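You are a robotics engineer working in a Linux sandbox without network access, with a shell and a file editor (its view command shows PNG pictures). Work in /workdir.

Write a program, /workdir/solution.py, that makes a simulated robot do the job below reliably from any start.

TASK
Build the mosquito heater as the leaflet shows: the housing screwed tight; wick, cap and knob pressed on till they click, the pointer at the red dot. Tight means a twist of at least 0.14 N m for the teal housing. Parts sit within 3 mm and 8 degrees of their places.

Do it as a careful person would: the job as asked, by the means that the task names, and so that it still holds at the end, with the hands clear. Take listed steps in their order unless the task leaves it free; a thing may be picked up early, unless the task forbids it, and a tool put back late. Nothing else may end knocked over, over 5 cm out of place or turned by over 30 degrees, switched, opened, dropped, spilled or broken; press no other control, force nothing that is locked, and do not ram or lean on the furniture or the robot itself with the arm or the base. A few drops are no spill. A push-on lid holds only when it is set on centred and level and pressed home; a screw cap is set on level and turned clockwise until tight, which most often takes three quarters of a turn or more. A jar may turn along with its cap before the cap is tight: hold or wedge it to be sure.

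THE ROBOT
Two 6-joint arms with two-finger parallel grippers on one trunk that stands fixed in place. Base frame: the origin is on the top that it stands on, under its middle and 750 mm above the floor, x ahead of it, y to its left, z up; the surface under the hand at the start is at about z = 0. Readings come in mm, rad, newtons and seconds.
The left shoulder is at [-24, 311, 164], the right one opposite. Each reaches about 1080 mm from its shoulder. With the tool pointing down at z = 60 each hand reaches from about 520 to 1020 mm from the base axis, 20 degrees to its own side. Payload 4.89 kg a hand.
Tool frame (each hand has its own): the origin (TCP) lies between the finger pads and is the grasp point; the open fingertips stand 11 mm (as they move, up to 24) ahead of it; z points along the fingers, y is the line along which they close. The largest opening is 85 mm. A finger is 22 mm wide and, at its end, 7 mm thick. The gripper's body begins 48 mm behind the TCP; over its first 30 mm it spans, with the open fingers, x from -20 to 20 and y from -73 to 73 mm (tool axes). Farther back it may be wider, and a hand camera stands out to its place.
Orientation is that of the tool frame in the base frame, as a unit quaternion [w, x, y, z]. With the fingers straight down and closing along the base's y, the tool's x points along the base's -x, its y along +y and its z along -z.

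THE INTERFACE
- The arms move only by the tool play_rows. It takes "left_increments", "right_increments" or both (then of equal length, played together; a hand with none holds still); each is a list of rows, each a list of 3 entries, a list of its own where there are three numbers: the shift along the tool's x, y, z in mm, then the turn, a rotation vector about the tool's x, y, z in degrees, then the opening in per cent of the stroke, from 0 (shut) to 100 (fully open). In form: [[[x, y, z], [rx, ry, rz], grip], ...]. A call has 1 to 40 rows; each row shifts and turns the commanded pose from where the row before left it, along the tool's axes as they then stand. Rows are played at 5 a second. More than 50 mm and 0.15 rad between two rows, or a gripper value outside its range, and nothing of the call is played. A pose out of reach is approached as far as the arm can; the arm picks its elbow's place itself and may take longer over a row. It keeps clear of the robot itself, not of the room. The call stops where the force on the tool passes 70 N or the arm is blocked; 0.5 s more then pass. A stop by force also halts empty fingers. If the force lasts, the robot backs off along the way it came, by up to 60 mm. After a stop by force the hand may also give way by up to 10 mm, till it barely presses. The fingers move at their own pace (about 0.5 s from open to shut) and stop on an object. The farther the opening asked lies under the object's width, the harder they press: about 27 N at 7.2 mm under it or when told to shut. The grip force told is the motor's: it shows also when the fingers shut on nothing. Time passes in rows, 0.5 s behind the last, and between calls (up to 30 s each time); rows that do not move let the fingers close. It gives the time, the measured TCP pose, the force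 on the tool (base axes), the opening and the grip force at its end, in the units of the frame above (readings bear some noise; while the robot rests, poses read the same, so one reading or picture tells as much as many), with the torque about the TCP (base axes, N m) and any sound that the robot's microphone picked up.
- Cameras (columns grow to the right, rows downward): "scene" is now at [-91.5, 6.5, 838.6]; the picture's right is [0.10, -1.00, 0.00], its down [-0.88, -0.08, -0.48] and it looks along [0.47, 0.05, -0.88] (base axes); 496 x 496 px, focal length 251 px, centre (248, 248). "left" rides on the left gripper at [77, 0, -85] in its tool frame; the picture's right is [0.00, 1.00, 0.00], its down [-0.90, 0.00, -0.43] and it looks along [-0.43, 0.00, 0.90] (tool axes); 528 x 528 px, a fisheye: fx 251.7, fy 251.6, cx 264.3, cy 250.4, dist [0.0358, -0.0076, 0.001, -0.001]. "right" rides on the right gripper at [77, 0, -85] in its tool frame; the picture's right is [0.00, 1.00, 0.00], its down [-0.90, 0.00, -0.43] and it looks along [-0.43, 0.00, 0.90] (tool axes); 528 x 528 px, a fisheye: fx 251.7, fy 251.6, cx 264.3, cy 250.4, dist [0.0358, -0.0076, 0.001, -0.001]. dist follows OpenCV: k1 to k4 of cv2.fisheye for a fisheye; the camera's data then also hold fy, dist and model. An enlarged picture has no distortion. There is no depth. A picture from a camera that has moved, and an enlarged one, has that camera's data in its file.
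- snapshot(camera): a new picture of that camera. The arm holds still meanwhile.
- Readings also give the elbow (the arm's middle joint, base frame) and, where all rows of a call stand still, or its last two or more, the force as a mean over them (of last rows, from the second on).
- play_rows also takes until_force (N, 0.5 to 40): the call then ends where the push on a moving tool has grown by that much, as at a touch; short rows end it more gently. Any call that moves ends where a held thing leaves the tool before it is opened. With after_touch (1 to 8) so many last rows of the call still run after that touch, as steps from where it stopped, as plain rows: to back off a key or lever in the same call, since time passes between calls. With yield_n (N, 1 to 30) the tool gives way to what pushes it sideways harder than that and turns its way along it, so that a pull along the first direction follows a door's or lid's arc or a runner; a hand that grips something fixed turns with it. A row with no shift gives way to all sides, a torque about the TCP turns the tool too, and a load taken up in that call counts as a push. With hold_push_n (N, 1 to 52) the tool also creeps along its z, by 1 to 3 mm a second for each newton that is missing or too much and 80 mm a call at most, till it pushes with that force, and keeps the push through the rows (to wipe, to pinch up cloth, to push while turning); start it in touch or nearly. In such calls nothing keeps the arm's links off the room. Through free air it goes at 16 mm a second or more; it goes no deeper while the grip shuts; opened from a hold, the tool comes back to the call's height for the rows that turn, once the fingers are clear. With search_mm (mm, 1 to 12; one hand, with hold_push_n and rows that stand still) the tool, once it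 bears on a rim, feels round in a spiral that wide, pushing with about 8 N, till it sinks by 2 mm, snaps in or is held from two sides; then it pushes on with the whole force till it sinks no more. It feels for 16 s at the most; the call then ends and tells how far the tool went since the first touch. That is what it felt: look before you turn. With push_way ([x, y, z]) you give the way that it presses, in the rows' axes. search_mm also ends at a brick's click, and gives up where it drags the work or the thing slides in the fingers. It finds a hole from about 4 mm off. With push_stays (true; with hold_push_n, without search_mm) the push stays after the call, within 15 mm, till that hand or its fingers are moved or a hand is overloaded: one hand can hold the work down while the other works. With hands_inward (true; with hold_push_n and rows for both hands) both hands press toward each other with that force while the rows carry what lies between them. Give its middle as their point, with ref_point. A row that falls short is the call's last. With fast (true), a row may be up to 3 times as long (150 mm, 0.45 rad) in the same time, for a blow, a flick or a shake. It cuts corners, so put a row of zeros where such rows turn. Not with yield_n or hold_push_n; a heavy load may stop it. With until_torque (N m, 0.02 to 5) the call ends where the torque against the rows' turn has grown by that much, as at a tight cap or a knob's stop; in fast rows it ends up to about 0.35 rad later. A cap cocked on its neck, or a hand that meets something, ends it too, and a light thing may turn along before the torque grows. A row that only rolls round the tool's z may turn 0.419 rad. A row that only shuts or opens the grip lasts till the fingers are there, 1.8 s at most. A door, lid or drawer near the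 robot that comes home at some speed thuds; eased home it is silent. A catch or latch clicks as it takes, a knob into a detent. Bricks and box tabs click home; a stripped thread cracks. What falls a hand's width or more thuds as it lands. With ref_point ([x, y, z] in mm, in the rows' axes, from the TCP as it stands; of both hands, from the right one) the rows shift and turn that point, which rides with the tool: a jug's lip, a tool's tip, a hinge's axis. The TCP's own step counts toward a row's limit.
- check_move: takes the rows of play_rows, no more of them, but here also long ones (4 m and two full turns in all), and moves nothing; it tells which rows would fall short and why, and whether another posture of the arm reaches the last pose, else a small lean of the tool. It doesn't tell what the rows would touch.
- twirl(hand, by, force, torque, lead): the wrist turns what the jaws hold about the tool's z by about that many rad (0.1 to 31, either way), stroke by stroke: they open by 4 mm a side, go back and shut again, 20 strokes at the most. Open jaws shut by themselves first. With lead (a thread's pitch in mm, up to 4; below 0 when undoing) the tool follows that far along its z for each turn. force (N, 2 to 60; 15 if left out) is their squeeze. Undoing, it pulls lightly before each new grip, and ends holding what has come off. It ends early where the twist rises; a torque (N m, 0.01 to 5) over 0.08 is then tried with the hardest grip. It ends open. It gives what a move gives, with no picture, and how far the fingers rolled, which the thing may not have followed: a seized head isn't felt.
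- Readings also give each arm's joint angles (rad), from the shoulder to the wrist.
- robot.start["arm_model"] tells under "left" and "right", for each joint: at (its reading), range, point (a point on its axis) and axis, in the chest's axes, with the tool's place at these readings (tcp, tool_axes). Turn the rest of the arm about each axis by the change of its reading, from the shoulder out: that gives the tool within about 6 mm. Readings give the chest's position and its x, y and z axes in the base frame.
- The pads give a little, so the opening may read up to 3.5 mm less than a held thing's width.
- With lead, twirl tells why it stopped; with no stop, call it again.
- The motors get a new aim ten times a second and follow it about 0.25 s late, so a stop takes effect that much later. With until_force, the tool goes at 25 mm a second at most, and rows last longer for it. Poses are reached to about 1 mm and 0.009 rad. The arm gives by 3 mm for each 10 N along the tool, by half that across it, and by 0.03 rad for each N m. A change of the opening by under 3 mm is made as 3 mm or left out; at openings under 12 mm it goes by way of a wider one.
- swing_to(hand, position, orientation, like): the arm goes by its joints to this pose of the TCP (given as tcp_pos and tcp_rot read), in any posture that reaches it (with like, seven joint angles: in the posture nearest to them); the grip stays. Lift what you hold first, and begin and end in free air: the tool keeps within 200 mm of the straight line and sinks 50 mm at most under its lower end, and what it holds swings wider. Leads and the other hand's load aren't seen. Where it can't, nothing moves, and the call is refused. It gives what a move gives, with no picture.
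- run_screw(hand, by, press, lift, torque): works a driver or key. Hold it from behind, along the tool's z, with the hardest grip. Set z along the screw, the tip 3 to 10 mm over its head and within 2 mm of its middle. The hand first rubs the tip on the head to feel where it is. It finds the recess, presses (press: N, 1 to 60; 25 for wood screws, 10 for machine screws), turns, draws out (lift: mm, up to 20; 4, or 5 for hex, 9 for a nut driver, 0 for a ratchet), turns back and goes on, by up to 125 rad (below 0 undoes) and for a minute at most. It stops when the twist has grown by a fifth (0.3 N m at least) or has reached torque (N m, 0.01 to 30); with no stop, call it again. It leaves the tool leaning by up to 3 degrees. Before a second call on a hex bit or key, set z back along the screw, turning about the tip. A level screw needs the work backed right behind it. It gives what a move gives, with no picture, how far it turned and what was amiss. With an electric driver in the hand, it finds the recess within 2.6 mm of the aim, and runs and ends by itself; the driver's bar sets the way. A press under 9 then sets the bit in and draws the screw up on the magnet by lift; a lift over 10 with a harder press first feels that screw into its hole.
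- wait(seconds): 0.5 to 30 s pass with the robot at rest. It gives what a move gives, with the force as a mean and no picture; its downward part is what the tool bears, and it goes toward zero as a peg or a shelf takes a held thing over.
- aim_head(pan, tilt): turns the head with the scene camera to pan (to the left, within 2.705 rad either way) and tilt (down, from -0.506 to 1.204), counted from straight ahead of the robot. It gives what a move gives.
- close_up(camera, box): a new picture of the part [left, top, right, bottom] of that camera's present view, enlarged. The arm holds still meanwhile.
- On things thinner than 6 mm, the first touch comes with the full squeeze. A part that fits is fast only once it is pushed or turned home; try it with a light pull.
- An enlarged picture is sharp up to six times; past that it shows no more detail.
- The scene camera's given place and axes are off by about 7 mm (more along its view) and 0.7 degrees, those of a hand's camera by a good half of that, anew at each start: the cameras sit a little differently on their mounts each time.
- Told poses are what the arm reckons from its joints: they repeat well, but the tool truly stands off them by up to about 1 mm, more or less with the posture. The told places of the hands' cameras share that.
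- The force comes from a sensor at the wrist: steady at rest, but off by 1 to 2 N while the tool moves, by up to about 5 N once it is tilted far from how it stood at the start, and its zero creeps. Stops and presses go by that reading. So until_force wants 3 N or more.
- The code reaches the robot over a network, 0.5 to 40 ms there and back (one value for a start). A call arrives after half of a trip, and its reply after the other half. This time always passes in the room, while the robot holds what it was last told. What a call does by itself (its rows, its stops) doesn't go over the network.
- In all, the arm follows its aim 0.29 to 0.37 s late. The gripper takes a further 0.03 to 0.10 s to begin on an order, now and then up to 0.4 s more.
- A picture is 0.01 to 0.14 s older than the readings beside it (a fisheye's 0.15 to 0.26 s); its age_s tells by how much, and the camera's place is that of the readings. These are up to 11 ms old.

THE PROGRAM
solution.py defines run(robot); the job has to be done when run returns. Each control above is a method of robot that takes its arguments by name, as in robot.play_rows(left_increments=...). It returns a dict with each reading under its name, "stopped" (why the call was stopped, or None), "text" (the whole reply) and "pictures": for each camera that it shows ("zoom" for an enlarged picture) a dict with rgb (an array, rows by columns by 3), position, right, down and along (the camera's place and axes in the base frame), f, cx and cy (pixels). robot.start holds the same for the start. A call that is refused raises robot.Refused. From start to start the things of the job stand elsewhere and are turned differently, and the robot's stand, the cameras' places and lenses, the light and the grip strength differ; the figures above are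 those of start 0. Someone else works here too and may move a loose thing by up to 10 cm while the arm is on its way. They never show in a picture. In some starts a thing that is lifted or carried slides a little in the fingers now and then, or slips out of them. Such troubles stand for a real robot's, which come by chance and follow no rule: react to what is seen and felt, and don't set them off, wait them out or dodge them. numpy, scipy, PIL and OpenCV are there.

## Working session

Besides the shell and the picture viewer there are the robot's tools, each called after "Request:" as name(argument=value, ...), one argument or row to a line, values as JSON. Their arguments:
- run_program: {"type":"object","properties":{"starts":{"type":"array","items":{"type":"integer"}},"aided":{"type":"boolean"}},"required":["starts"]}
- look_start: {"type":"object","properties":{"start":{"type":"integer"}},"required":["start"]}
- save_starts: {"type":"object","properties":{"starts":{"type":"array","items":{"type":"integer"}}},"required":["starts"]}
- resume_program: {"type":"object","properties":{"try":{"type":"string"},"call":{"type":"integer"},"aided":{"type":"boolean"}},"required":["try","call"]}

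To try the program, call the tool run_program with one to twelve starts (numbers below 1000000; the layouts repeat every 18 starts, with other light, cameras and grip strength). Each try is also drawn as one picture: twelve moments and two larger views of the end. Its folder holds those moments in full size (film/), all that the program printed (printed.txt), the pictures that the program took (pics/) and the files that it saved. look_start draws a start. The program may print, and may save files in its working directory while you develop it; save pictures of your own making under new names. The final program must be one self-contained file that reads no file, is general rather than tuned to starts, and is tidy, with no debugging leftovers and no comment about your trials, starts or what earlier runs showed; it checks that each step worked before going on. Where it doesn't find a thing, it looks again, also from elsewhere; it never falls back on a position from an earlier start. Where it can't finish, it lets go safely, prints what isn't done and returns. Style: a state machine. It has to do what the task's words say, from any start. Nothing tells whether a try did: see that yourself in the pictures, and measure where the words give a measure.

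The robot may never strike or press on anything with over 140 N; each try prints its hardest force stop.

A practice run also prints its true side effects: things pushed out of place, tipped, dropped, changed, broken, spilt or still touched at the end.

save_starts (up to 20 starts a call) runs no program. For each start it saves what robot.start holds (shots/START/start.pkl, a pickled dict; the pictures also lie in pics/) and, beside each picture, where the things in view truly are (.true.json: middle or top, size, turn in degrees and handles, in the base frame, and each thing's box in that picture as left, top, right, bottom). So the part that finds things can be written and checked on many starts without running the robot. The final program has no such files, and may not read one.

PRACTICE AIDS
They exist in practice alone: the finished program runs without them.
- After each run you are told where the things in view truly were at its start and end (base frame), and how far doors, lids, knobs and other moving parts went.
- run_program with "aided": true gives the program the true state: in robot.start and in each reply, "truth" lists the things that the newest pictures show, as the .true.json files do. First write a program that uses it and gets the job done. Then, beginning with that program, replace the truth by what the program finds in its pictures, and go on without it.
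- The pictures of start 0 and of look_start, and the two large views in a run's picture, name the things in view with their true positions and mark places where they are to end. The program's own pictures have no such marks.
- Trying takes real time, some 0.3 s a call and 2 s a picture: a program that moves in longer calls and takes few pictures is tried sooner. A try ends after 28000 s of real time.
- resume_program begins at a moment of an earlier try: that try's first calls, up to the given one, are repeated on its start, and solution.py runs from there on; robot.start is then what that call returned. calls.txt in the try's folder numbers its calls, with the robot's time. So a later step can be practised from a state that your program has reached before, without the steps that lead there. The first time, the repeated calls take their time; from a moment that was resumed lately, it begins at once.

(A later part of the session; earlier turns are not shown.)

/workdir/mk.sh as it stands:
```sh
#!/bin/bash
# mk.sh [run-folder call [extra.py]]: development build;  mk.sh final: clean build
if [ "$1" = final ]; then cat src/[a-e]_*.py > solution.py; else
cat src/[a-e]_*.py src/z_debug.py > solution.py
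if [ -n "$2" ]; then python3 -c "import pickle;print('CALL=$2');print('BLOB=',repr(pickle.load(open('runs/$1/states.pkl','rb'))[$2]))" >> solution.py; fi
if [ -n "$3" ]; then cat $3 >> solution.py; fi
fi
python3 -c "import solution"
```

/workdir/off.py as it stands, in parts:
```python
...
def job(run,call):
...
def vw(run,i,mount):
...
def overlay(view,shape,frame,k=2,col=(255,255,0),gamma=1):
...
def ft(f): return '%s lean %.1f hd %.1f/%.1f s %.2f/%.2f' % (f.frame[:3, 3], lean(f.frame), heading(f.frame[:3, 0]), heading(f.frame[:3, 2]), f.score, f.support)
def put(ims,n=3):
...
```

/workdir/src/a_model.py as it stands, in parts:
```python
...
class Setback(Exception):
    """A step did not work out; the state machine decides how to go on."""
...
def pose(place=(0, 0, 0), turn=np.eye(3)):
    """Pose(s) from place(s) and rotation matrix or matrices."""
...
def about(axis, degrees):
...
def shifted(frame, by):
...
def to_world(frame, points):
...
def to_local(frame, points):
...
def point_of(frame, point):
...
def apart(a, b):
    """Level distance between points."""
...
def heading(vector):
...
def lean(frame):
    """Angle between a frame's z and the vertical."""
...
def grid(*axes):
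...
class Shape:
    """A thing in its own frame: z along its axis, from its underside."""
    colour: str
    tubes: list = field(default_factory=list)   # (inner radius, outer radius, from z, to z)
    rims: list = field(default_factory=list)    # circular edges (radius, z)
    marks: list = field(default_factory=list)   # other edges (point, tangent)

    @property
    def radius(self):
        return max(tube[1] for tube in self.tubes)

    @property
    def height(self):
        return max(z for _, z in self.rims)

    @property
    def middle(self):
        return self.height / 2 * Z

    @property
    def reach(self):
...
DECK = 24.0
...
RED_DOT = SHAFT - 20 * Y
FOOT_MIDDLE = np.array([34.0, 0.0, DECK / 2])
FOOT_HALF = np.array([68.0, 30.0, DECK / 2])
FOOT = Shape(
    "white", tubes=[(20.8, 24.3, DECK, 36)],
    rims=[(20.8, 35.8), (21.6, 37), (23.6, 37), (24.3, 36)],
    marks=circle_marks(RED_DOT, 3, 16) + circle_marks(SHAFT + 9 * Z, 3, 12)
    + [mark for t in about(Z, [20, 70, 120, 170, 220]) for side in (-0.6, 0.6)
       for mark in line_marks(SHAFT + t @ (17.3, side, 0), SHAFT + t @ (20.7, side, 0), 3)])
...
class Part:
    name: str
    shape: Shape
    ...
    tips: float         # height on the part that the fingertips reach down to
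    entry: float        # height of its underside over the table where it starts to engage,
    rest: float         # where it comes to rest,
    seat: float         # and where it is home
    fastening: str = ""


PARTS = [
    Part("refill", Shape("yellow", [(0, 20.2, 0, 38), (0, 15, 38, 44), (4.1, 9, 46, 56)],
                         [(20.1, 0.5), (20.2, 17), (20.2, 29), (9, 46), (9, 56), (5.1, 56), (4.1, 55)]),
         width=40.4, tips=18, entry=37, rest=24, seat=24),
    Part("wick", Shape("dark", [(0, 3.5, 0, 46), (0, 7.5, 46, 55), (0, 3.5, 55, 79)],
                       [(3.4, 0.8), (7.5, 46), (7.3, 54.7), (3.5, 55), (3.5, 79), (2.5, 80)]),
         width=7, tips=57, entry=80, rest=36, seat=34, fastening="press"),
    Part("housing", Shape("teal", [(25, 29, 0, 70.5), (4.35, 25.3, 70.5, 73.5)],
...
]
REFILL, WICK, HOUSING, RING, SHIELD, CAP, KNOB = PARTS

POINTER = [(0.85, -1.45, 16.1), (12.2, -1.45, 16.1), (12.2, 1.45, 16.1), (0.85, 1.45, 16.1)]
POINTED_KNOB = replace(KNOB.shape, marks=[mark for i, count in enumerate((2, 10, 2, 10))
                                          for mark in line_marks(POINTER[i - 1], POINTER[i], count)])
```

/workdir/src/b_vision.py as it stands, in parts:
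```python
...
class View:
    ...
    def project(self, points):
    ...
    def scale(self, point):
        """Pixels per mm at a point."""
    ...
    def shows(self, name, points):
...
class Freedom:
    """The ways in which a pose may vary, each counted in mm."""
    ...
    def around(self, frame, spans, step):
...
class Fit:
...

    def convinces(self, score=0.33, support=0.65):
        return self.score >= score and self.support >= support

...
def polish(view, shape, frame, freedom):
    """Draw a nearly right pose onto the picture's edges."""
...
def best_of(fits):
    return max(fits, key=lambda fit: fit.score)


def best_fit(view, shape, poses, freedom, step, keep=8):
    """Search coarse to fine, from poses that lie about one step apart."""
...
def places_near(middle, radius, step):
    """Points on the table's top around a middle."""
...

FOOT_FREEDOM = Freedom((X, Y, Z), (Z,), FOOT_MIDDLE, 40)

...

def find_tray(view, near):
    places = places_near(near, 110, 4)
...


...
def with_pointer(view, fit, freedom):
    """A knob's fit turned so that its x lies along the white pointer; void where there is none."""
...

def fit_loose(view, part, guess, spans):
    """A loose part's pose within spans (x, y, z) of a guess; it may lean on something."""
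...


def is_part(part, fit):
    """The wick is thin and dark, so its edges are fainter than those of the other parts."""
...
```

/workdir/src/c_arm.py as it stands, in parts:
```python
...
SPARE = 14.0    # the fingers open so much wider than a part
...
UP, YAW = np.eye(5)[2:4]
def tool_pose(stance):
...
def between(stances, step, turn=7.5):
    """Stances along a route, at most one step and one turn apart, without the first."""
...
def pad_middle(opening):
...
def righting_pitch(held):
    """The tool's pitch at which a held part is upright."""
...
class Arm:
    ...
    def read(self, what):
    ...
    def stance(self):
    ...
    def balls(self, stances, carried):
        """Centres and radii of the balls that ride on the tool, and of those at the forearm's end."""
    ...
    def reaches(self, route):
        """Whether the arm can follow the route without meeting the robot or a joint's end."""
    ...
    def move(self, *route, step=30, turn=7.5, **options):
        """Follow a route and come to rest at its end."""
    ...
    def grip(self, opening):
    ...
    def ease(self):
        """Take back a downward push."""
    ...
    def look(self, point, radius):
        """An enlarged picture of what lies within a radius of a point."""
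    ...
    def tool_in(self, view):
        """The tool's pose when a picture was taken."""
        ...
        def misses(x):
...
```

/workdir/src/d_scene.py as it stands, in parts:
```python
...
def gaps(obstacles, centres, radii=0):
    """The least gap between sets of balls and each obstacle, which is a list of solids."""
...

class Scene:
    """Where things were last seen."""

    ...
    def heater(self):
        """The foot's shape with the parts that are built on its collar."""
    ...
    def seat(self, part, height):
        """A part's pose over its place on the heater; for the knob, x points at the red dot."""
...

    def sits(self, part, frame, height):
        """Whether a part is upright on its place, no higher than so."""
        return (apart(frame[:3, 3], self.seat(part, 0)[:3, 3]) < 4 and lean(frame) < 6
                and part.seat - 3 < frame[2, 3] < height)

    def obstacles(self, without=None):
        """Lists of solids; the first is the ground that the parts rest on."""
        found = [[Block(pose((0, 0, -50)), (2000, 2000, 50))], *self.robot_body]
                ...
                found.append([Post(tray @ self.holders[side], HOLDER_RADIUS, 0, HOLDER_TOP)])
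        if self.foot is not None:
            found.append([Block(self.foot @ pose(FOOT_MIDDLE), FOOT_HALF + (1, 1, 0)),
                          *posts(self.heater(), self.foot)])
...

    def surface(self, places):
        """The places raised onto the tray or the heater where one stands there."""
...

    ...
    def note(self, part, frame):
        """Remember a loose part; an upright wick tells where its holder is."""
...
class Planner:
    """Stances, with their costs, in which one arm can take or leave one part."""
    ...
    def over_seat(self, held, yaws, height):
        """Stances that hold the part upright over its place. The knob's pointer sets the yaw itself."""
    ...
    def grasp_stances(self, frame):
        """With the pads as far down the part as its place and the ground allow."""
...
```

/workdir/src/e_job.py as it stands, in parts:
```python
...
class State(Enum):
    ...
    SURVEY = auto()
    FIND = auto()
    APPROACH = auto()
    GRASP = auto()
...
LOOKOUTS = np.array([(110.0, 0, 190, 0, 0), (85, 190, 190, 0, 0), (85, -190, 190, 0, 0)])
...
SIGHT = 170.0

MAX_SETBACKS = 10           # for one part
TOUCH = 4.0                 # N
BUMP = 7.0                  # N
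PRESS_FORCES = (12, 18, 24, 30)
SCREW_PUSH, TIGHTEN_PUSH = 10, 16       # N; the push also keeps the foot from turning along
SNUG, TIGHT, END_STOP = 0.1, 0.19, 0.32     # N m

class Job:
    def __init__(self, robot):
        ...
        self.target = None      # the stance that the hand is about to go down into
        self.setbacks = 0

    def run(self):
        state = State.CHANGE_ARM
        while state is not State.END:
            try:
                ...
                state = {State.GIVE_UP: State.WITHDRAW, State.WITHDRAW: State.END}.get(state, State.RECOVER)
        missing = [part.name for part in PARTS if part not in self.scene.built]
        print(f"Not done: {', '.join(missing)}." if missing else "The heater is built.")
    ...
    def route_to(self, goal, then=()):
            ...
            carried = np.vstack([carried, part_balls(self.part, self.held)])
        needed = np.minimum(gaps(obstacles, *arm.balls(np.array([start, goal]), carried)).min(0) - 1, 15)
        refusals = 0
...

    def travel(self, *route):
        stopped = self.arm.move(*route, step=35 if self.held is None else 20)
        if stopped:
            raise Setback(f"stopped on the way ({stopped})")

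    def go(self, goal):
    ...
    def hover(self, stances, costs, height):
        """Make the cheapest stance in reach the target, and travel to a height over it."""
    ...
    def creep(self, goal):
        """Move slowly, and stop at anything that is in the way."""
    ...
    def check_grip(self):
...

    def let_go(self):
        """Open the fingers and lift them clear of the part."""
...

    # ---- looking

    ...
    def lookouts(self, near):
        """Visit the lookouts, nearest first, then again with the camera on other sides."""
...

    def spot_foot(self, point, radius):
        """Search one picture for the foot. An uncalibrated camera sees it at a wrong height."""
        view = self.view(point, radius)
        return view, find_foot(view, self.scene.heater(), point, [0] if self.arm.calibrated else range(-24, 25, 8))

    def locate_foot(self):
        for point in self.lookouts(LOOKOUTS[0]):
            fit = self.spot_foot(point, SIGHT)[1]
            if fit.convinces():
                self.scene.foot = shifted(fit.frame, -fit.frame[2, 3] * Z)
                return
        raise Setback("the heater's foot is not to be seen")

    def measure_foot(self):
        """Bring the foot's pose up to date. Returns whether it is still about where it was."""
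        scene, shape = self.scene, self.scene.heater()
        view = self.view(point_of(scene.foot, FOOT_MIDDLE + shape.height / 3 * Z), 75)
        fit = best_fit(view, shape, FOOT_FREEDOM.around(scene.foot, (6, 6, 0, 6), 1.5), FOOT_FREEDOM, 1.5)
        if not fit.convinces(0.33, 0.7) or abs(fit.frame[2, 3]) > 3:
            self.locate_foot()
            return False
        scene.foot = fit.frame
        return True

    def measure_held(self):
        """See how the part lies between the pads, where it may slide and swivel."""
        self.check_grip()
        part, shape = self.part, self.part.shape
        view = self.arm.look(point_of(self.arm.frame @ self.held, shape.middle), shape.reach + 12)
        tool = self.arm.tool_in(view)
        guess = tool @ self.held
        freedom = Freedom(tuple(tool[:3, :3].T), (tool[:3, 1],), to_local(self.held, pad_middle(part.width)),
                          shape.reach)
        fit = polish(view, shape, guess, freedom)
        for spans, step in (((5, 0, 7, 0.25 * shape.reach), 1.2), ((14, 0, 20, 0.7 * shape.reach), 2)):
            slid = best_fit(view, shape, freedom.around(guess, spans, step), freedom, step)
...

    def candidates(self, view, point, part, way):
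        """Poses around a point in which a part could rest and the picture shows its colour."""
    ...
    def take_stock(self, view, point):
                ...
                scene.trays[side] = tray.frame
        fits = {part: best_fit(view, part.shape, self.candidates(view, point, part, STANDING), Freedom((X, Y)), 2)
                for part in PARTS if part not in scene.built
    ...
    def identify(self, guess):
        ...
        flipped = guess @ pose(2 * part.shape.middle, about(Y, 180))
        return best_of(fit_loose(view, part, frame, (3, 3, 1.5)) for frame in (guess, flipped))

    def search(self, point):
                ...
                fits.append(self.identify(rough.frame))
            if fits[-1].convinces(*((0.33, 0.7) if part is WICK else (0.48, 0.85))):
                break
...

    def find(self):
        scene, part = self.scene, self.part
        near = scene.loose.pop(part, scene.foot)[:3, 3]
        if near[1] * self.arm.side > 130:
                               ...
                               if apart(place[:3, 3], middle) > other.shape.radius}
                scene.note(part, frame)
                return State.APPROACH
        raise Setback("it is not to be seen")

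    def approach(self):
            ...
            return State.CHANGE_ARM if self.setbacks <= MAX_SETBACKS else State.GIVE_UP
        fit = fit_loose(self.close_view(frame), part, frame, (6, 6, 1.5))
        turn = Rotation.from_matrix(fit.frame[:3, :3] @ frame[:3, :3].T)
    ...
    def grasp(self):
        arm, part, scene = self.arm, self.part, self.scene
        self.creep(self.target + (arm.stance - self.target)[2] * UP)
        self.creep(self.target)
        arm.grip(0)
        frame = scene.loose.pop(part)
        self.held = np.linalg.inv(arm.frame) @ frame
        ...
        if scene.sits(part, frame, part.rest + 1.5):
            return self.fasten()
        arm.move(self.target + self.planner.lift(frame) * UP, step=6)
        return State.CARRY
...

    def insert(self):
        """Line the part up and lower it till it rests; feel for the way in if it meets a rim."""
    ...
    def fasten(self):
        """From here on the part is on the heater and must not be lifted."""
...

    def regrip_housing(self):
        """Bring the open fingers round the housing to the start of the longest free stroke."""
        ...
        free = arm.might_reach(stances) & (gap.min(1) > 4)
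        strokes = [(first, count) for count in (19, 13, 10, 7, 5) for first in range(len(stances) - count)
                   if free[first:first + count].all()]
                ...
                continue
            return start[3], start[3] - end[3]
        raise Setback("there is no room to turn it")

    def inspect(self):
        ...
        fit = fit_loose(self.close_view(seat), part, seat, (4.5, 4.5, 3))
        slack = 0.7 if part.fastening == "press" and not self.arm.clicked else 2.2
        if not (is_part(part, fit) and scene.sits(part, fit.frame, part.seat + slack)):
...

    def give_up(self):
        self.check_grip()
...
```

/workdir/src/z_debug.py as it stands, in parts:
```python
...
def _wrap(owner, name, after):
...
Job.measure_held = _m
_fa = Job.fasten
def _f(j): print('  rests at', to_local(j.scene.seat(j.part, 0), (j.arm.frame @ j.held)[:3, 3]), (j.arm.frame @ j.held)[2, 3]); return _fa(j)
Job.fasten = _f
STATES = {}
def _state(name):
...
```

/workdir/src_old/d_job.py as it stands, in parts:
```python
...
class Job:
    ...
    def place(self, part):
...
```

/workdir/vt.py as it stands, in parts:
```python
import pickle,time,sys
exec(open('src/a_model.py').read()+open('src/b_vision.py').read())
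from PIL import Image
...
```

```bash
cd /workdir && python3 - <<'E'
def sub(path, pairs):
    s=open(path).read()
    for a,b in pairs:
        if isinstance(a,tuple):
            i=s.index(a[0]); k=s.index(a[1],i) if a[1] else len(s); s=s[:i]+b+s[k:]
        else:
            assert s.count(a)==1,(path,a,s.count(a)); s=s.replace(a,b)
    open(path,'w').write(s)
open('ed.py','w').write('''def sub(path, pairs):
    s=open(path).read()
    for a,b in pairs:
        if isinstance(a,tuple):
            i=s.index(a[0]); k=s.index(a[1],i) if a[1] else len(s); s=s[:i]+b+s[k:]
        else:
            assert s.count(a)==1,(path,a,s.count(a)); s=s.replace(a,b)
    open(path,'w').write(s)
''')
sub('src/a_model.py',[("REFILL, WICK, HOUSING, RING, SHIELD, CAP, KNOB = PARTS\n","""REFILL, WICK, HOUSING, RING, SHIELD, CAP, KNOB = PARTS
COLLAR = Part("collar", FOOT, width=48.6, tips=DECK + 3)
"""),
("""    entry: float        # height of its underside over the table where it starts to engage,
    rest: float         # where it comes to rest,
    seat: float         # and where it is home
""","""    entry: float = 0    # height of its underside over the table where it starts to engage,
    rest: float = 0     # where it comes to rest,
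    seat: float = 0     # and where it is home
"""),("entry=80, rest=36, seat=34","entry=80, rest=35, seat=34")])
sub('src/b_vision.py',[
("""    def convinces(self, score=0.33, support=0.65):""",'''    @property
    def evidence(self):
        """Grows with the length of outline that matches, so that unlike poses can be compared."""
        return (self.score - 0.2) * len(self.points) / self.support if self.support else -np.inf

    def convinces(self, score=0.33, support=0.65):'''),
("return max(fits, key=lambda fit: fit.score)","return max(fits, key=lambda fit: fit.evidence)"),
(("FOOT_FREEDOM = ","def find_tray"),'''FLAT, UPRIGHT = Freedom((X, Y)), Freedom((X, Y, Z))
FOOT_FREEDOM = Freedom((X, Y), (Z,), FOOT_MIDDLE, 40)


def find_foot(view, shape, near, radius, calibrated):
    """Look for the foot, starting from its red dot. An uncalibrated camera sees it at a wrong height."""
    poses, turns = [], about(Z, np.arange(0, 360, 2))
    for z in [0] if calibrated else range(-24, 25, 8):
        dots = places_near(near, radius, 2) + (DECK + z) * Z
        for dot in dots[view.shows("red", dots) > 0.5]:
            if view.shows("grey", dot + turns[::20] @ (6 * X)).mean() > 0.6:
                poses.extend(pose(dot - turns @ RED_DOT, turns))
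    freedom = FOOT_FREEDOM if calibrated else replace(FOOT_FREEDOM, shifts=UPRIGHT.shifts)
    return best_fit(view, shape, np.array(poses), freedom, 2)


'''),
(("def fit_loose",None),'''def is_part(part, fit, surely=False):
    """The wick is thin and dark, so its edges are fainter than those of the other parts."""
    if part is WICK:
        return fit.convinces(0.33, 0.62) if surely else fit.convinces(0.24, 0.55)
    return fit.convinces(0.47, 0.84) if surely else fit.convinces()


def fit_loose(view, part, guess, spans):
    """A loose part's pose within spans (x, y, z) of a guess; it may lean on something.

    With no span in z it keeps the guess's height, unless the picture speaks against that.
    """
    shape, poses = part.shape, UPRIGHT.around(guess, spans, 1.5)
    fit, freedom = best_fit(view, shape, poses, UPRIGHT, 1.5), UPRIGHT
    if not spans[2] and abs((fit.frame - guess)[2, 3]) < 2.5:
        fit, freedom = best_fit(view, shape, poses, FLAT, 1.5), FLAT
    on_end = not 1 < lean(guess) < 179
    if not (on_end and is_part(part, fit, surely=True)):
        free = Freedom((X, Y, Z), tuple(guess[:3, :2].T), shape.middle, shape.reach)
        leaning = best_fit(view, shape, poses, free, 2.5, keep=4)
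        if leaning.score > fit.score + (0.08 if on_end else 0):
            fit, freedom = leaning, free
    return with_pointer(view, fit, freedom) if part is KNOB and lean(fit.frame) < 45 else fit


def fit_gripped(view, part, guess, pads):
    """A part's pose between the pads. It counts as slid only where the picture calls for that."""
    shape, (x, y, z) = part.shape, pads[:3, :3].T
    swivel = Freedom((x, y), (y,), to_local(guess, pads[:3, 3]), shape.reach)
    fit, freedom = polish(view, shape, guess, swivel), swivel
    drift = np.linalg.norm(to_local(pads, point_of(fit.frame, swivel.pivot))[::2])
    bar = fit.score if drift < 0.7 else fit.score - 0.1
    for wider, spans, step, handicap in (
            (Freedom((x, y, z)), (8, 0, 14), 1.2, 0.05),
            (swivel, (0, 0, 0.7 * shape.reach), 1.2, 0.08),
            (replace(swivel, shifts=(x, y, z)), (14, 0, 20, 0.7 * shape.reach), 2, 0.12)):
        if len(wider) < 4 or not is_part(part, fit, surely=True) or freedom is not swivel:
            slid = best_fit(view, shape, wider.around(guess, spans, step), wider, step)
            if slid.score - handicap > bar:
                fit, freedom, bar = slid, wider, slid.score - handicap
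    return with_pointer(view, fit, freedom) if part is KNOB and fit.frame[:3, 2] @ z < -0.87 else fit
''')])
sub('src/d_scene.py',[
(("    def sits(","    def obstacles"),'''    def sits(self, part, frame, height):
        """Whether a part is upright on its place, no higher than so, and turned as it should be."""
        local = np.linalg.inv(self.seat(part, 0)) @ frame
        return (apart(local[:3, 3], 0 * X) < 4 and lean(local) < 6 and part.seat - 3 < local[2, 3] < height
                and (part is not KNOB or abs(heading(local[:3, 0])) < 5))

'''),
("        if self.foot is not None:\n","        if self.foot is not None and without is not COLLAR:\n"),
("    def surface(self, places):",'''    def way_to_room(self):
        """The short shift of the foot that best lets the fingers circle the housing."""
        shifts, obstacles = places_near(0 * X, MAX_SHIFT, 4), self.obstacles(without=COLLAR)[1:]
        axis = to_world(self.foot, grid([0], [0], HOUSING.seat + HOUSING.tips + np.array([0, 30])))
        sole = to_world(self.foot, FOOT_MIDDLE + FOOT_HALF * grid(*[np.linspace(-1, 1, 9)] * 2, [-0.5]))
        room, clearance = (gaps(obstacles, points + shifts[:, None]).min(1) for points in (axis, sole))
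        costs = apart(shifts, 0 * X) + 3 * np.maximum(ELBOW_ROOM - room, 0) + 50 * np.maximum(5 - clearance, 0)
        return shifts[costs.argmin()]

    def surface(self, places):'''),
('''class Scene:
''','''ELBOW_ROOM = 64.0   # wanted around the heater's axis
MAX_SHIFT = 36.0    # of the foot, to get that room


class Scene:
'''),
])
sub('src/e_job.py',[
("    FIND = auto()\n","    MAKE_ROOM = auto()\n    FIND = auto()\n"),
("MAX_SETBACKS = 10 ","MAX_SETBACKS = 12 "),
("SCREW_PUSH, TIGHTEN_PUSH = 10, 16 ","SCREW_PUSH, TIGHTEN_PUSH = 12, 16 "),
("PRESS_FORCES = (12, 18, 24, 30)\n","""PRESS_FORCES = (12, 18, 24, 30)
TAPS = [0 * X, *(size * way for size, way in itertools.product((1.2, 2.4), (X, -X, Y, -Y)))]
"""),
("        self.setbacks = 0\n\n    def run","""        self.setbacks = 0
        self.room_made = False
        self.flaws = []

    def run"""),
(("        missing = [part.name","    @property\n    def part"),'''        undone = [part.name for part in PARTS if part not in self.scene.built] + self.flaws
        print(f"Not done: {', '.join(undone)}." if undone else "The heater is built.")

'''),
(("        needed = np.minimum(gaps","    def travel"),'''
        def clearance(*stances):
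            return gaps(obstacles, *arm.balls(between([stances[0], *stances], 10, 6), carried)).min(0)

        at_ends = np.minimum(np.minimum(clearance(start), clearance(goal)) - 1, 2)
        refusals = 0
        for margin, lift, detour in itertools.product((12, 2), range(0, 240, 20), (None, 130, 180)):
            top = max(start[2], goal[2]) + lift
            across = [start + (top - start[2]) * UP, goal + (top - goal[2]) * UP]
            if detour:
                across.insert(1, np.r_[detour, (across[0][1:] + across[1][1:]) / 2])
            if clearance(*across).min() >= margin and (clearance(start, *across, goal) >= at_ends)[at_ends > 0].all():
                if arm.reaches([*across, goal, *then]):
                    return [*across, goal]
                refusals += 1
                if refusals == 3:
                    break
        return None

'''),
(("    def let_go","    # ---- looking"),'''    def reach_in(self):
        """Go down into the target and shut the fingers."""
        self.creep(self.target + (self.arm.stance - self.target)[2] * UP)
        self.creep(self.target)
        self.arm.grip(0)

    def let_go(self):
        """Open the fingers and lift them clear of the part."""
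        arm, part = self.arm, self.part
        arm.ease()
        arm.grip(arm.opening or arm.width + SPARE)
        self.held = None
        arm.move(arm.stance + (part.shape.height - part.tips + 15) * UP, step=8)

'''),
(("    def spot_foot","    def candidates"),'''    def spot_foot(self, point, radius):
        view = self.view(point, min(radius, SIGHT))
        return view, find_foot(view, self.scene.heater(), point, radius, self.arm.calibrated)

    def locate_foot(self):
        for point in self.lookouts(LOOKOUTS[0]):
            fit = self.spot_foot(point, 1.3 * SIGHT)[1]
            if fit.convinces():
                self.scene.foot = shifted(fit.frame, -fit.frame[2, 3] * Z)
                return
        raise Setback("the heater's foot is not to be seen")

    def measure_foot(self):
        """Bring the foot's pose up to date. Returns whether it is still about where it was."""
        scene, shape = self.scene, self.scene.heater()
        view = self.view(point_of(scene.foot, FOOT_MIDDLE + shape.height / 3 * Z), 75)
        fit = best_fit(view, shape, FOOT_FREEDOM.around(scene.foot, (6, 6, 6), 1.5), FOOT_FREEDOM, 1.5)
        if not fit.convinces(0.33, 0.7):
            self.locate_foot()
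            return False
        scene.foot = fit.frame
        return True

    def measure_held(self):
        """See how the part lies between the pads, where it may slide and swivel."""
        self.check_grip()
        part, shape = self.part, self.part.shape
        view = self.arm.look(point_of(self.arm.frame @ self.held, shape.middle), shape.reach + 12)
        tool = self.arm.tool_in(view)
        fit = fit_gripped(view, part, tool @ self.held, tool @ pose(pad_middle(part.width)))
        if not is_part(part, fit):
            raise Setback("it can't be made out between the fingers")
        self.held = np.linalg.inv(tool) @ fit.frame

'''),
("STANDING), Freedom((X, Y)), 2)","STANDING), FLAT, 2)"),
("fit_loose(view, part, frame, (3, 3, 1.5))","fit_loose(view, part, frame, (3, 3, 0))"),
("            if fits[-1].convinces(*((0.33, 0.7) if part is WICK else (0.48, 0.85))):","            if is_part(part, fits[-1], surely=True):"),
("""    def find(self):
        scene, part = self.scene, self.part
""",'''    def make_room(self):
        """Slide the foot a little, by its collar, away from what would hinder the fingers."""
        arm, scene, seen = self.arm, self.scene, self.scene.foot
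        planner = Planner(scene, arm, COLLAR)
        stances = planner.grasp_stances(seen)
        arm.grip(COLLAR.width + SPARE)
        if not self.hover(stances, planner.costs(stances), height=scene.heater().height):
            self.room_made = True
        elif self.measure_foot():
            self.room_made = True
            self.target = self.target + (*(scene.foot - seen)[:3, 3], 0, 0)
            self.reach_in()
            shift = scene.way_to_room()
            self.creep(self.target + (*shift, 0, 0) + UP)
            self.creep(self.target + (*shift, 0, 0))
            scene.foot = shifted(scene.foot, shift)
            self.let_go()
            self.measure_foot()
        else:
            raise Setback("the foot is not where it was seen")
        return State.FIND

    def find(self):
        scene, part = self.scene, self.part
        if not self.room_made and WICK not in scene.built and np.linalg.norm(scene.way_to_room()) > 6:
            return State.MAKE_ROOM
'''),
("""                scene.note(part, frame)
                return State.APPROACH
""","""                scene.note(part, frame)
                home = not part.fastening and scene.sits(part, frame, part.seat + 2.2)
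                return self.tick_off() if home else State.APPROACH
"""),
("part, frame, (6, 6, 1.5))","part, frame, (6, 6, 0))"),
("""        self.creep(self.target + (arm.stance - self.target)[2] * UP)
        self.creep(self.target)
        arm.grip(0)
        frame =""","""        self.reach_in()
        frame ="""),
("""            return self.fasten()
        arm.move(self.target +""","""            return State[part.fastening.upper() or "INSPECT"]
        arm.move(self.target +"""),
(("    def insert(self)","    def regrip_housing"),'''    def over_seat(self, height):
        return self.planner.over_seat(self.held, self.target[3], height)

    def insert(self):
        """Line the part up and lower it; where it meets a rim, tap for the way in."""
        arm, part = self.arm, self.part
        self.measure_held()
        if np.isinf(self.planner.costs(self.over_seat(part.rest + 2)[None])[0]):
            raise Setback("there is no room to put it on as it is held")
        self.creep(self.over_seat(part.entry + 22 if part is KNOB else self.scene.heater().height + 8))
        if not self.measure_foot():
            raise Setback("the foot is not where it was seen")
        self.measure_held()
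        self.creep(self.over_seat((arm.frame @ self.held)[2, 3] - 2))
        for tap in TAPS:
            aside = (*about(Z, self.target[3]) @ tap, 0, 0)
            self.creep(self.over_seat(part.entry + 3) + aside)
            if self.lower(self.over_seat(part.seat - 3) + aside):
                return State[part.fastening.upper() or "INSPECT"]
            arm.move(arm.stance + max(part.entry + 3 - (arm.frame @ self.held)[2, 3], 2) * UP, step=3)
            self.measure_held()
        raise Setback("it doesn't go in")

    def lower(self, goal):
        """Lower the part for as long as it sinks. Returns whether it then rests on its place."""
        arm, part = self.arm, self.part

        def rests():
            self.check_grip()
            height = part.rest + min(2.5, 0.6 * (part.entry - part.rest))
            return arm.clicked or self.scene.sits(part, arm.frame @ self.held, height)

        sunk = np.inf
        while sunk > 0.7 and not rests():
            before = arm.frame[2, 3]
            arm.move(goal, step=1.4, until_force=TOUCH)
            sunk = before - arm.frame[2, 3]
        if not rests() or (part is KNOB and not arm.clicked):
            self.measure_held()
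        return rests()

    def press(self):
        """Push harder and harder till the part clicks."""
        for force in PRESS_FORCES:
            if not self.arm.clicked:
                self.arm.press(force)
        if not self.arm.clicked:
            self.arm.ease()
            raise Setback("it doesn't click")
        return State.INSPECT

    def screw(self):
        """Turn the housing clockwise, stroke by stroke, till it is tight."""
        arm = self.arm
        self.scene.loose[HOUSING], self.held = arm.frame @ self.held, None
        turned, snug = 0, False
        while turned < 4 * 360:
            end = self.regrip_housing()
            turned += arm.stance[3] - end
            idle_twist = arm.twist
            arm.grip(0)
            if not snug:
                arm.press(SCREW_PUSH)
                snug = arm.move(arm.stance + (end - arm.stance[3]) * YAW, turn=6,
                                hold_push_n=SCREW_PUSH, until_torque=SNUG)
            if snug:
                arm.press(TIGHTEN_PUSH)
            firm = 0
            while snug and arm.stance[3] - end > 5:
                arm.move(arm.stance - 5 * YAW, hold_push_n=TIGHTEN_PUSH)
                twist = arm.twist - idle_twist
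                snug, firm = twist > SNUG / 2, firm + 1 if twist > TIGHT else 0
                if twist > END_STOP or firm == 4:
                    return State.INSPECT
        raise Setback("it doesn't get tight")

'''),
("""to the start of the longest free stroke.\"\"\"""","""to the start of the longest free stroke.

        Returns the yaw at which that stroke ends.
        \"\"\""""),
("for count in (19, 13, 10, 7, 5)","for count in (27, 20, 14, 10, 7, 4)"),
("            return start[3], start[3] - end[3]\n","            return end[3]\n"),
(("        slack = 0.7 if","    def give_up"),'''        if not (is_part(part, fit) and scene.sits(part, fit.frame, part.seat + 2.2)):
            if not part.fastening:
                raise Setback("it is not home")
            self.flaws.append(f"{part.name} (fast, but not seen to sit right)")
        return self.tick_off()

    def tick_off(self):
        part = self.part
        self.scene.loose.pop(part, None)
        self.scene.built.append(part)
        self.setbacks = 0
        return State.WITHDRAW if part is PARTS[-1] else State.FIND

    def recover(self):
        """Back off, and go on from what the hand holds."""
        if self.setbacks > MAX_SETBACKS:
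            return State.GIVE_UP
        self.check_grip()
        if self.held is not None:
            return State.SET_DOWN if self.setbacks % 3 == 0 else State.CARRY
        if self.arm.stance[2] < LOOKOUTS[0, 2]:
            self.let_go()
        if not self.arm.calibrated:
            return State.CALIBRATE
        return State.FIND if self.scene.trays else State.SURVEY

'''),
("""        if stopped:
            raise Setback(f"stopped on""","""        if stopped:
            self.check_grip()
            raise Setback(f"stopped on"""),
])
sub('src/z_debug.py',[(("_fa = Job.fasten","STATES = {}"),"""_wrap(Job, 'lower', lambda r, j, *_: print('  lowered', r, to_local(j.scene.seat(j.part, 0), (j.arm.frame @ j.held)[:3, 3]), 'hd %.1f' % heading((np.linalg.inv(j.scene.seat(j.part, 0)) @ j.arm.frame @ j.held)[:3, 0])))
""")])
E
./mk.sh && cat > /tmp/k.py <<'E'
exec(open('off.py').read())
for call,vs in ((35,(12,14,16,17)),(68,(25,27,29)),(98,(34,36,38)),(201,(56,58,60)),(228,(65,67,69)),(255,(74,76,78)),(284,(83,85,87,88,89))):
    j=job('015',call); held=j.held
    for i in vs:
        v=vw('015',i,j.arm.mount); tool=j.arm.tool_in(v); t=time.time()
        f=fit_gripped(v,j.part,tool@held,tool@pose(pad_middle(j.part.width))); h=np.linalg.inv(tool)@f.frame
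        print(j.part.name,i,h[:3,3],(h-held)[:3,3],'tilt %.1f hd %.1f s %.2f/%.2f %.1fs'%(righting_pitch(h),heading(h[:3,0]),f.score,f.support,time.time()-t),end=' | '); held=h
        for dz,dt in ((-2,0),(-6,0),(0,8),(-4,-6)):
            pv=pose(pad_middle(j.part.width)); g=pv@pose(dz*Z,about(Y,dt))@np.linalg.inv(pv)@held
            f=fit_gripped(v,j.part,tool@g,tool@pv); h=np.linalg.inv(tool)@f.frame; print('%.1f %.1f %.0f;'%((h-held)[0,3],(h-held)[2,3],righting_pitch(h)-righting_pitch(held)),end=' ')
        print()
E
python3 /tmp/k.py
```

```text
refill 12 [-0.21  0.14 41.14] [-0.13  0.14 -0.  ] tilt -0.4 hd -44.9 s 0.52/0.93 0.3s | 0.2 -0.2 0; 0.2 -0.2 0; -0.0 -0.0 -0; 0.1 -0.3 -0; 
refill 14 [-0.22  0.09 41.14] [-0.01 -0.05 -0.  ] tilt -0.4 hd -44.9 s 0.57/0.93 0.2s | 0.2 -0.2 0; 0.2 -0.2 0; 0.0 0.0 0; 0.1 -0.3 -0; 
refill 16 [-0.09  0.1  41.14] [0.13 0.   0.  ] tilt -0.3 hd -44.9 s 0.56/0.92 0.3s | 0.2 -0.2 -0; 0.2 -0.2 -0; 0.0 0.0 0; 0.1 -0.3 -0; 
refill 17 [ 0.21  0.1  41.14] [0.3 0.  0. ] tilt 0.0 hd -44.9 s 0.56/0.91 0.3s | 0.1 -0.2 0; 0.1 -0.2 0; -0.0 0.0 -0; 0.0 -0.3 -0; 
wick 25 [ 0.32  0.09 81.27] [0.53 0.09 0.  ] tilt 0.4 hd 0.0 s 0.43/0.76 0.2s | 0.1 -0.1 -0; 0.1 0.0 -0; 3.0 7.3 8; 3.8 9.9 11; 
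wick 27 [ 0.36  0.12 81.27] [ 0.04  0.03 -0.  ] tilt 0.4 hd 0.0 s 0.46/0.71 0.2s | 0.4 -0.5 0; 0.3 -0.3 0; 0.1 -0.0 0; 0.5 -1.3 -0; 
wick 29 [ 0.43  0.11 81.27] [ 0.08 -0.01 -0.  ] tilt 0.5 hd 0.0 s 0.45/0.76 0.2s | 0.2 -0.3 0; 0.2 -0.3 0; 2.5 7.9 8; 2.4 7.2 7; 
housing 34 [ 0.63  0.03 65.92] [0.29 0.03 0.  ] tilt -0.1 hd 0.2 s 0.54/0.90 0.3s | 0.0 0.2 0; 0.0 0.2 0; 0.1 0.0 -0; -0.1 0.2 -0; 
housing 36 [ 0.63  0.05 65.93] [-0.    0.02  0.  ] tilt -0.2 hd 0.2 s 0.55/0.94 0.3s | -0.1 0.2 -0; -0.1 0.1 -0; 0.0 -0.0 0; -0.1 0.1 -0; 
housing 38 [ 0.64  0.06 65.93] [ 0.01  0.01 -0.  ] tilt -0.2 hd 0.2 s 0.55/0.94 0.3s | -0.1 0.2 0; -0.1 0.1 0; 0.0 -0.0 0; -0.1 0.1 -0; 
ring 56 [-0.25 -0.29 27.22] [-0.1  -0.29 -0.  ] tilt 0.0 hd 30.2 s 0.63/0.96 0.4s | -0.0 0.0 -0; -0.0 0.0 -0; 0.2 0.0 1; -1.6 1.6 -2; 
ring 58 [-0.26 -0.3  27.22] [-0.01 -0.01 -0.  ] tilt -0.0 hd 30.2 s 0.60/0.94 0.4s | -0.1 0.1 0; -0.1 0.1 0; 0.1 0.0 0; -5.1 4.4 -6; 
ring 60 [-0.26 -0.29 27.22] [-0.    0.01 -0.  ] tilt -0.0 hd 30.2 s 0.61/0.95 0.3s | -0.0 0.0 0; -0.0 0.0 0; 0.1 0.0 1; -4.9 4.1 -6; 
shield 65 [-0.47 -0.23 27.17] [-0.5  -0.23  0.  ] tilt -0.2 hd 30.1 s 0.59/0.94 0.3s | 0.4 -0.5 -0; 0.4 -0.5 -0; -0.0 -0.0 -0; 0.6 -0.7 0; 
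shield 67 [-0.46 -0.25 27.17] [ 0.01 -0.02 -0.  ] tilt -0.2 hd 30.1 s 0.68/0.97 0.3s | 0.4 -0.5 0; 0.4 -0.5 0; 0.0 0.0 0; 0.6 -0.7 0; 
shield 69 [-0.47 -0.25 27.17] [-0.01  0.   -0.  ] tilt -0.3 hd 30.1 s 0.67/0.98 0.3s | 0.4 -0.5 0; 0.4 -0.5 0; 0.0 0.0 0; 0.6 -0.7 0; 
cap 74 [ 0.34 -0.28 25.14] [ 0.2  -0.28 -0.  ] tilt 0.2 hd 30.3 s 0.65/0.99 0.3s | -0.1 0.1 0; -0.1 0.1 0; 0.0 -0.0 0; -0.1 0.1 -0; 
cap 76 [ 0.34 -0.26 25.14] [ 0.    0.01 -0.  ] tilt 0.2 hd 30.3 s 0.72/1.00 0.3s | -0.0 0.0 0; -0.0 0.0 0; 0.0 0.0 -0; -0.0 0.0 -0; 
cap 78 [ 0.35 -0.26 25.14] [ 0.01  0.   -0.  ] tilt 0.2 hd 30.3 s 0.73/1.00 0.3s | -0.0 0.0 0; -0.0 0.0 0; 0.0 -0.0 0; -0.0 0.0 -0; 
knob 83 [-4.82 -0.32 27.33] [-0.42 -0.32 -0.49] tilt -21.6 hd -43.4 s 0.57/0.87 0.3s | -0.4 0.5 0; -0.4 0.5 0; 0.0 0.0 0; 1.2 -2.7 -6; 
knob 85 [-4.9  -0.38 27.33] [-0.08 -0.06 -0.  ] tilt -21.6 hd -43.1 s 0.60/0.89 0.2s | -0.4 0.5 0; -0.4 0.5 0; -0.0 0.0 0; 1.1 -2.6 -6; 
knob 87 [-4.9  -0.28 27.35] [-0.    0.11  0.02] tilt -21.4 hd -43.2 s 0.55/0.89 0.3s | -0.3 0.3 0; -0.2 0.3 0; -1.8 3.4 8; 1.4 -2.9 -6; 
knob 88 [-4.85 -0.26 27.38] [0.05 0.01 0.03] tilt -21.0 hd -42.8 s 0.47/0.91 0.4s | -0.8 0.9 0; -0.8 0.9 0; 0.2 0.1 1; -6.3 -0.8 -25; 
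knob 89 [-9.23 -0.29 29.51] [-4.38 -0.03  2.12] tilt -30.2 hd -45.0 s 0.55/1.00 0.4s | -0.0 0.1 0; -0.0 0.1 0; -0.9 3.0 8; -1.5 -0.4 -6; 
```

```bash
cd /workdir && cat > /tmp/k.py <<'E'
exec(open('off.py').read())
j=job('015',284); ims=[]
tool0=tool_pose(j.target); true=np.linalg.inv(tool0)@pose((106.6,-246.63,5),about(Z,-112.7)); true[1,3]=-0.3; print(true[:3,3],j.held[:3,3])
for i in (83,85,88):
    v=vw('015',i,j.arm.mount); tool=j.arm.tool_in(v)
    f=polish(v,POINTED_KNOB,tool@true,Freedom(tuple(tool[:3,:2].T),((tool@true)[:3,2],))); print(ft(f),(np.linalg.inv(tool)@f.frame)[:3,3])
    ims.append(overlay(v,POINTED_KNOB,f.frame,2,gamma=0.5)[200:850,200:850])
    for sh in (KNOB.shape,POINTED_KNOB):
      for dt in (-9,-6,-3,0,3,6):
        pv=tool@pose(pad_middle(28)); g=pv@pose(turn=about(Y,dt))@np.linalg.inv(pv)@f.frame
        q=polish(v,sh,g,Freedom(tuple(tool[:3,:3].T))); print('  %.0f %.2f/%.2f'%(righting_pitch(np.linalg.inv(tool)@q.frame),q.score,q.support),end='')
      print()
put(ims)
E
python3 /tmp/k.py
```

```text
[-5.64 -0.3  29.71] [-4.41  0.   27.82]
[ 106.54 -246.46   24.99] lean 0.2 hd -113.4/32.1 s 0.70/0.98 [-5.92 -0.29 29.71]
  -25 0.33/0.68  -22 0.48/0.72  -19 0.52/0.84  -16 0.55/0.97  -13 0.42/0.77  -10 0.30/0.68
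  -25 0.57/0.77  -22 0.61/0.77  -19 0.67/0.88  -16 0.70/0.98  -13 0.61/0.81  -10 0.55/0.76
[114.14 -23.49 154.09] lean 3.6 hd 163.0/-51.1 s 0.74/1.00 [-5.96 -0.31 29.71]
  -25 0.33/0.74  -22 0.48/0.74  -19 0.56/0.86  -16 0.62/1.00  -13 0.39/0.79  -10 0.30/0.58
  -25 0.55/0.82  -22 0.60/0.77  -19 0.68/0.88  -16 0.74/1.00  -13 0.59/0.77  -10 0.54/0.68
[114.83 -23.    31.99] lean 7.3 hd 159.8/-57.3 s 0.64/0.98 [-5.99 -0.25 29.71]
  -25 0.31/0.71  -22 0.42/0.71  -19 0.48/0.87  -16 0.47/0.96  -13 0.47/0.77  -10 0.31/0.61
  -25 0.55/0.79  -22 0.59/0.76  -19 0.65/0.90  -16 0.65/0.98  -13 0.64/0.78  -10 0.56/0.71
```

View /tmp/m.png

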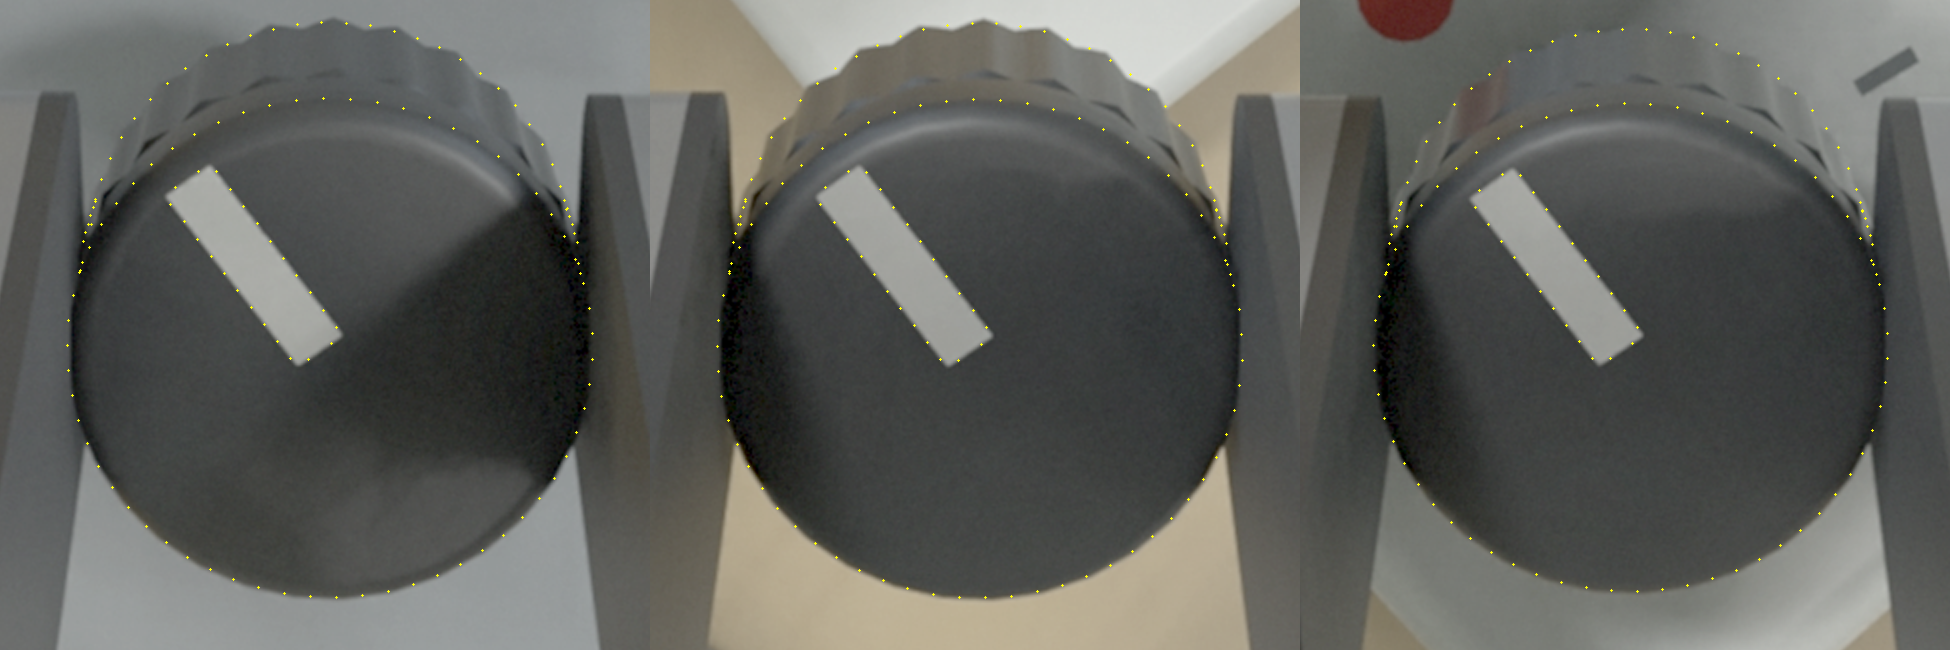

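```bash
cd /workdir && cat > /tmp/k.py <<'E'
exec(open('off.py').read())
j=job('015',68); ims=[]
for i in (25,27,29):
    v=vw('015',i,j.arm.mount); tool=j.arm.tool_in(v)
    f=fit_gripped(v,WICK,tool@j.held,tool@pose(pad_middle(7))); print(ft(f))
    im=overlay(v,WICK.shape,f.frame,4,gamma=0.45); c=(v.project(point_of(f.frame,45*Z))*4).astype(int)
    ims.append(im[c[1]-520:c[1]+560,c[0]-250:c[0]+250])
    m=f.misses(v,f.frame)/v.scale(f.frame[:3,3]); P=f.points; r=np.hypot(P[:,0],P[:,1])
    out=((v.project(to_world(f.frame,P*(1.01,1.01,1)))-v.project(to_world(f.frame,P)))*f.normals).sum(1)
    for lo,hi in ((0,1),(1,20),(20,45.9),(45.9,46.1),(46.1,54.6),(54.6,54.8),(54.9,55.1),(55.1,78.9),(78.9,79.1),(79.9,81)):
        k=(P[:,2]>lo)&(P[:,2]<=hi); print('  %.0f-%.0f n%d %.2f±%.2f;'%(lo,hi,k.sum(),np.median(-m[k]*np.sign(out[k])),np.std(m[k])),end='')
    print()
put(ims)
E
python3 /tmp/k.py 2>/dev/null
```

```text
[  8.84 178.71  67.65] lean 0.2 hd -0.0/-159.2 s 0.43/0.76
  0-1 n14 -0.03±0.15;  1-20 n16 0.01±0.03;  20-46 n12 0.02±0.04;  46-46 n11 0.23±0.10;  46-55 n0 nan±nan;  55-55 n3 0.11±0.02;  55-55 n13 0.04±0.22;  55-79 n11 -0.08±0.15;  79-79 n21 0.05±0.15;  80-81 n22 0.13±0.22;
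[130.33  49.46 121.28] lean 11.1 hd -0.1/-1.7 s 0.46/0.70
  0-1 n14 -0.05±0.10;  1-20 n16 0.03±0.04;  20-46 n12 0.03±0.05;  46-46 n11 0.23±0.22;  46-55 n0 nan±nan;  55-55 n1 0.12±0.00;  55-55 n10 0.14±0.11;  55-79 n9 -0.11±0.20;  79-79 n20 0.01±0.14;  80-81 n21 0.09±0.19;
[134.24  49.78  85.74] lean 0.5 hd -0.1/-159.8 s 0.44/0.72
  0-1 n14 -0.02±0.10;  1-20 n16 0.02±0.03;  20-46 n12 0.02±0.03;  46-46 n11 0.24±0.08;  46-55 n0 nan±nan;  55-55 n4 0.02±0.24;  55-55 n9 0.05±0.10;  55-79 n8 -0.05±0.04;  79-79 n21 0.05±0.19;  80-81 n22 0.09±0.18;
```

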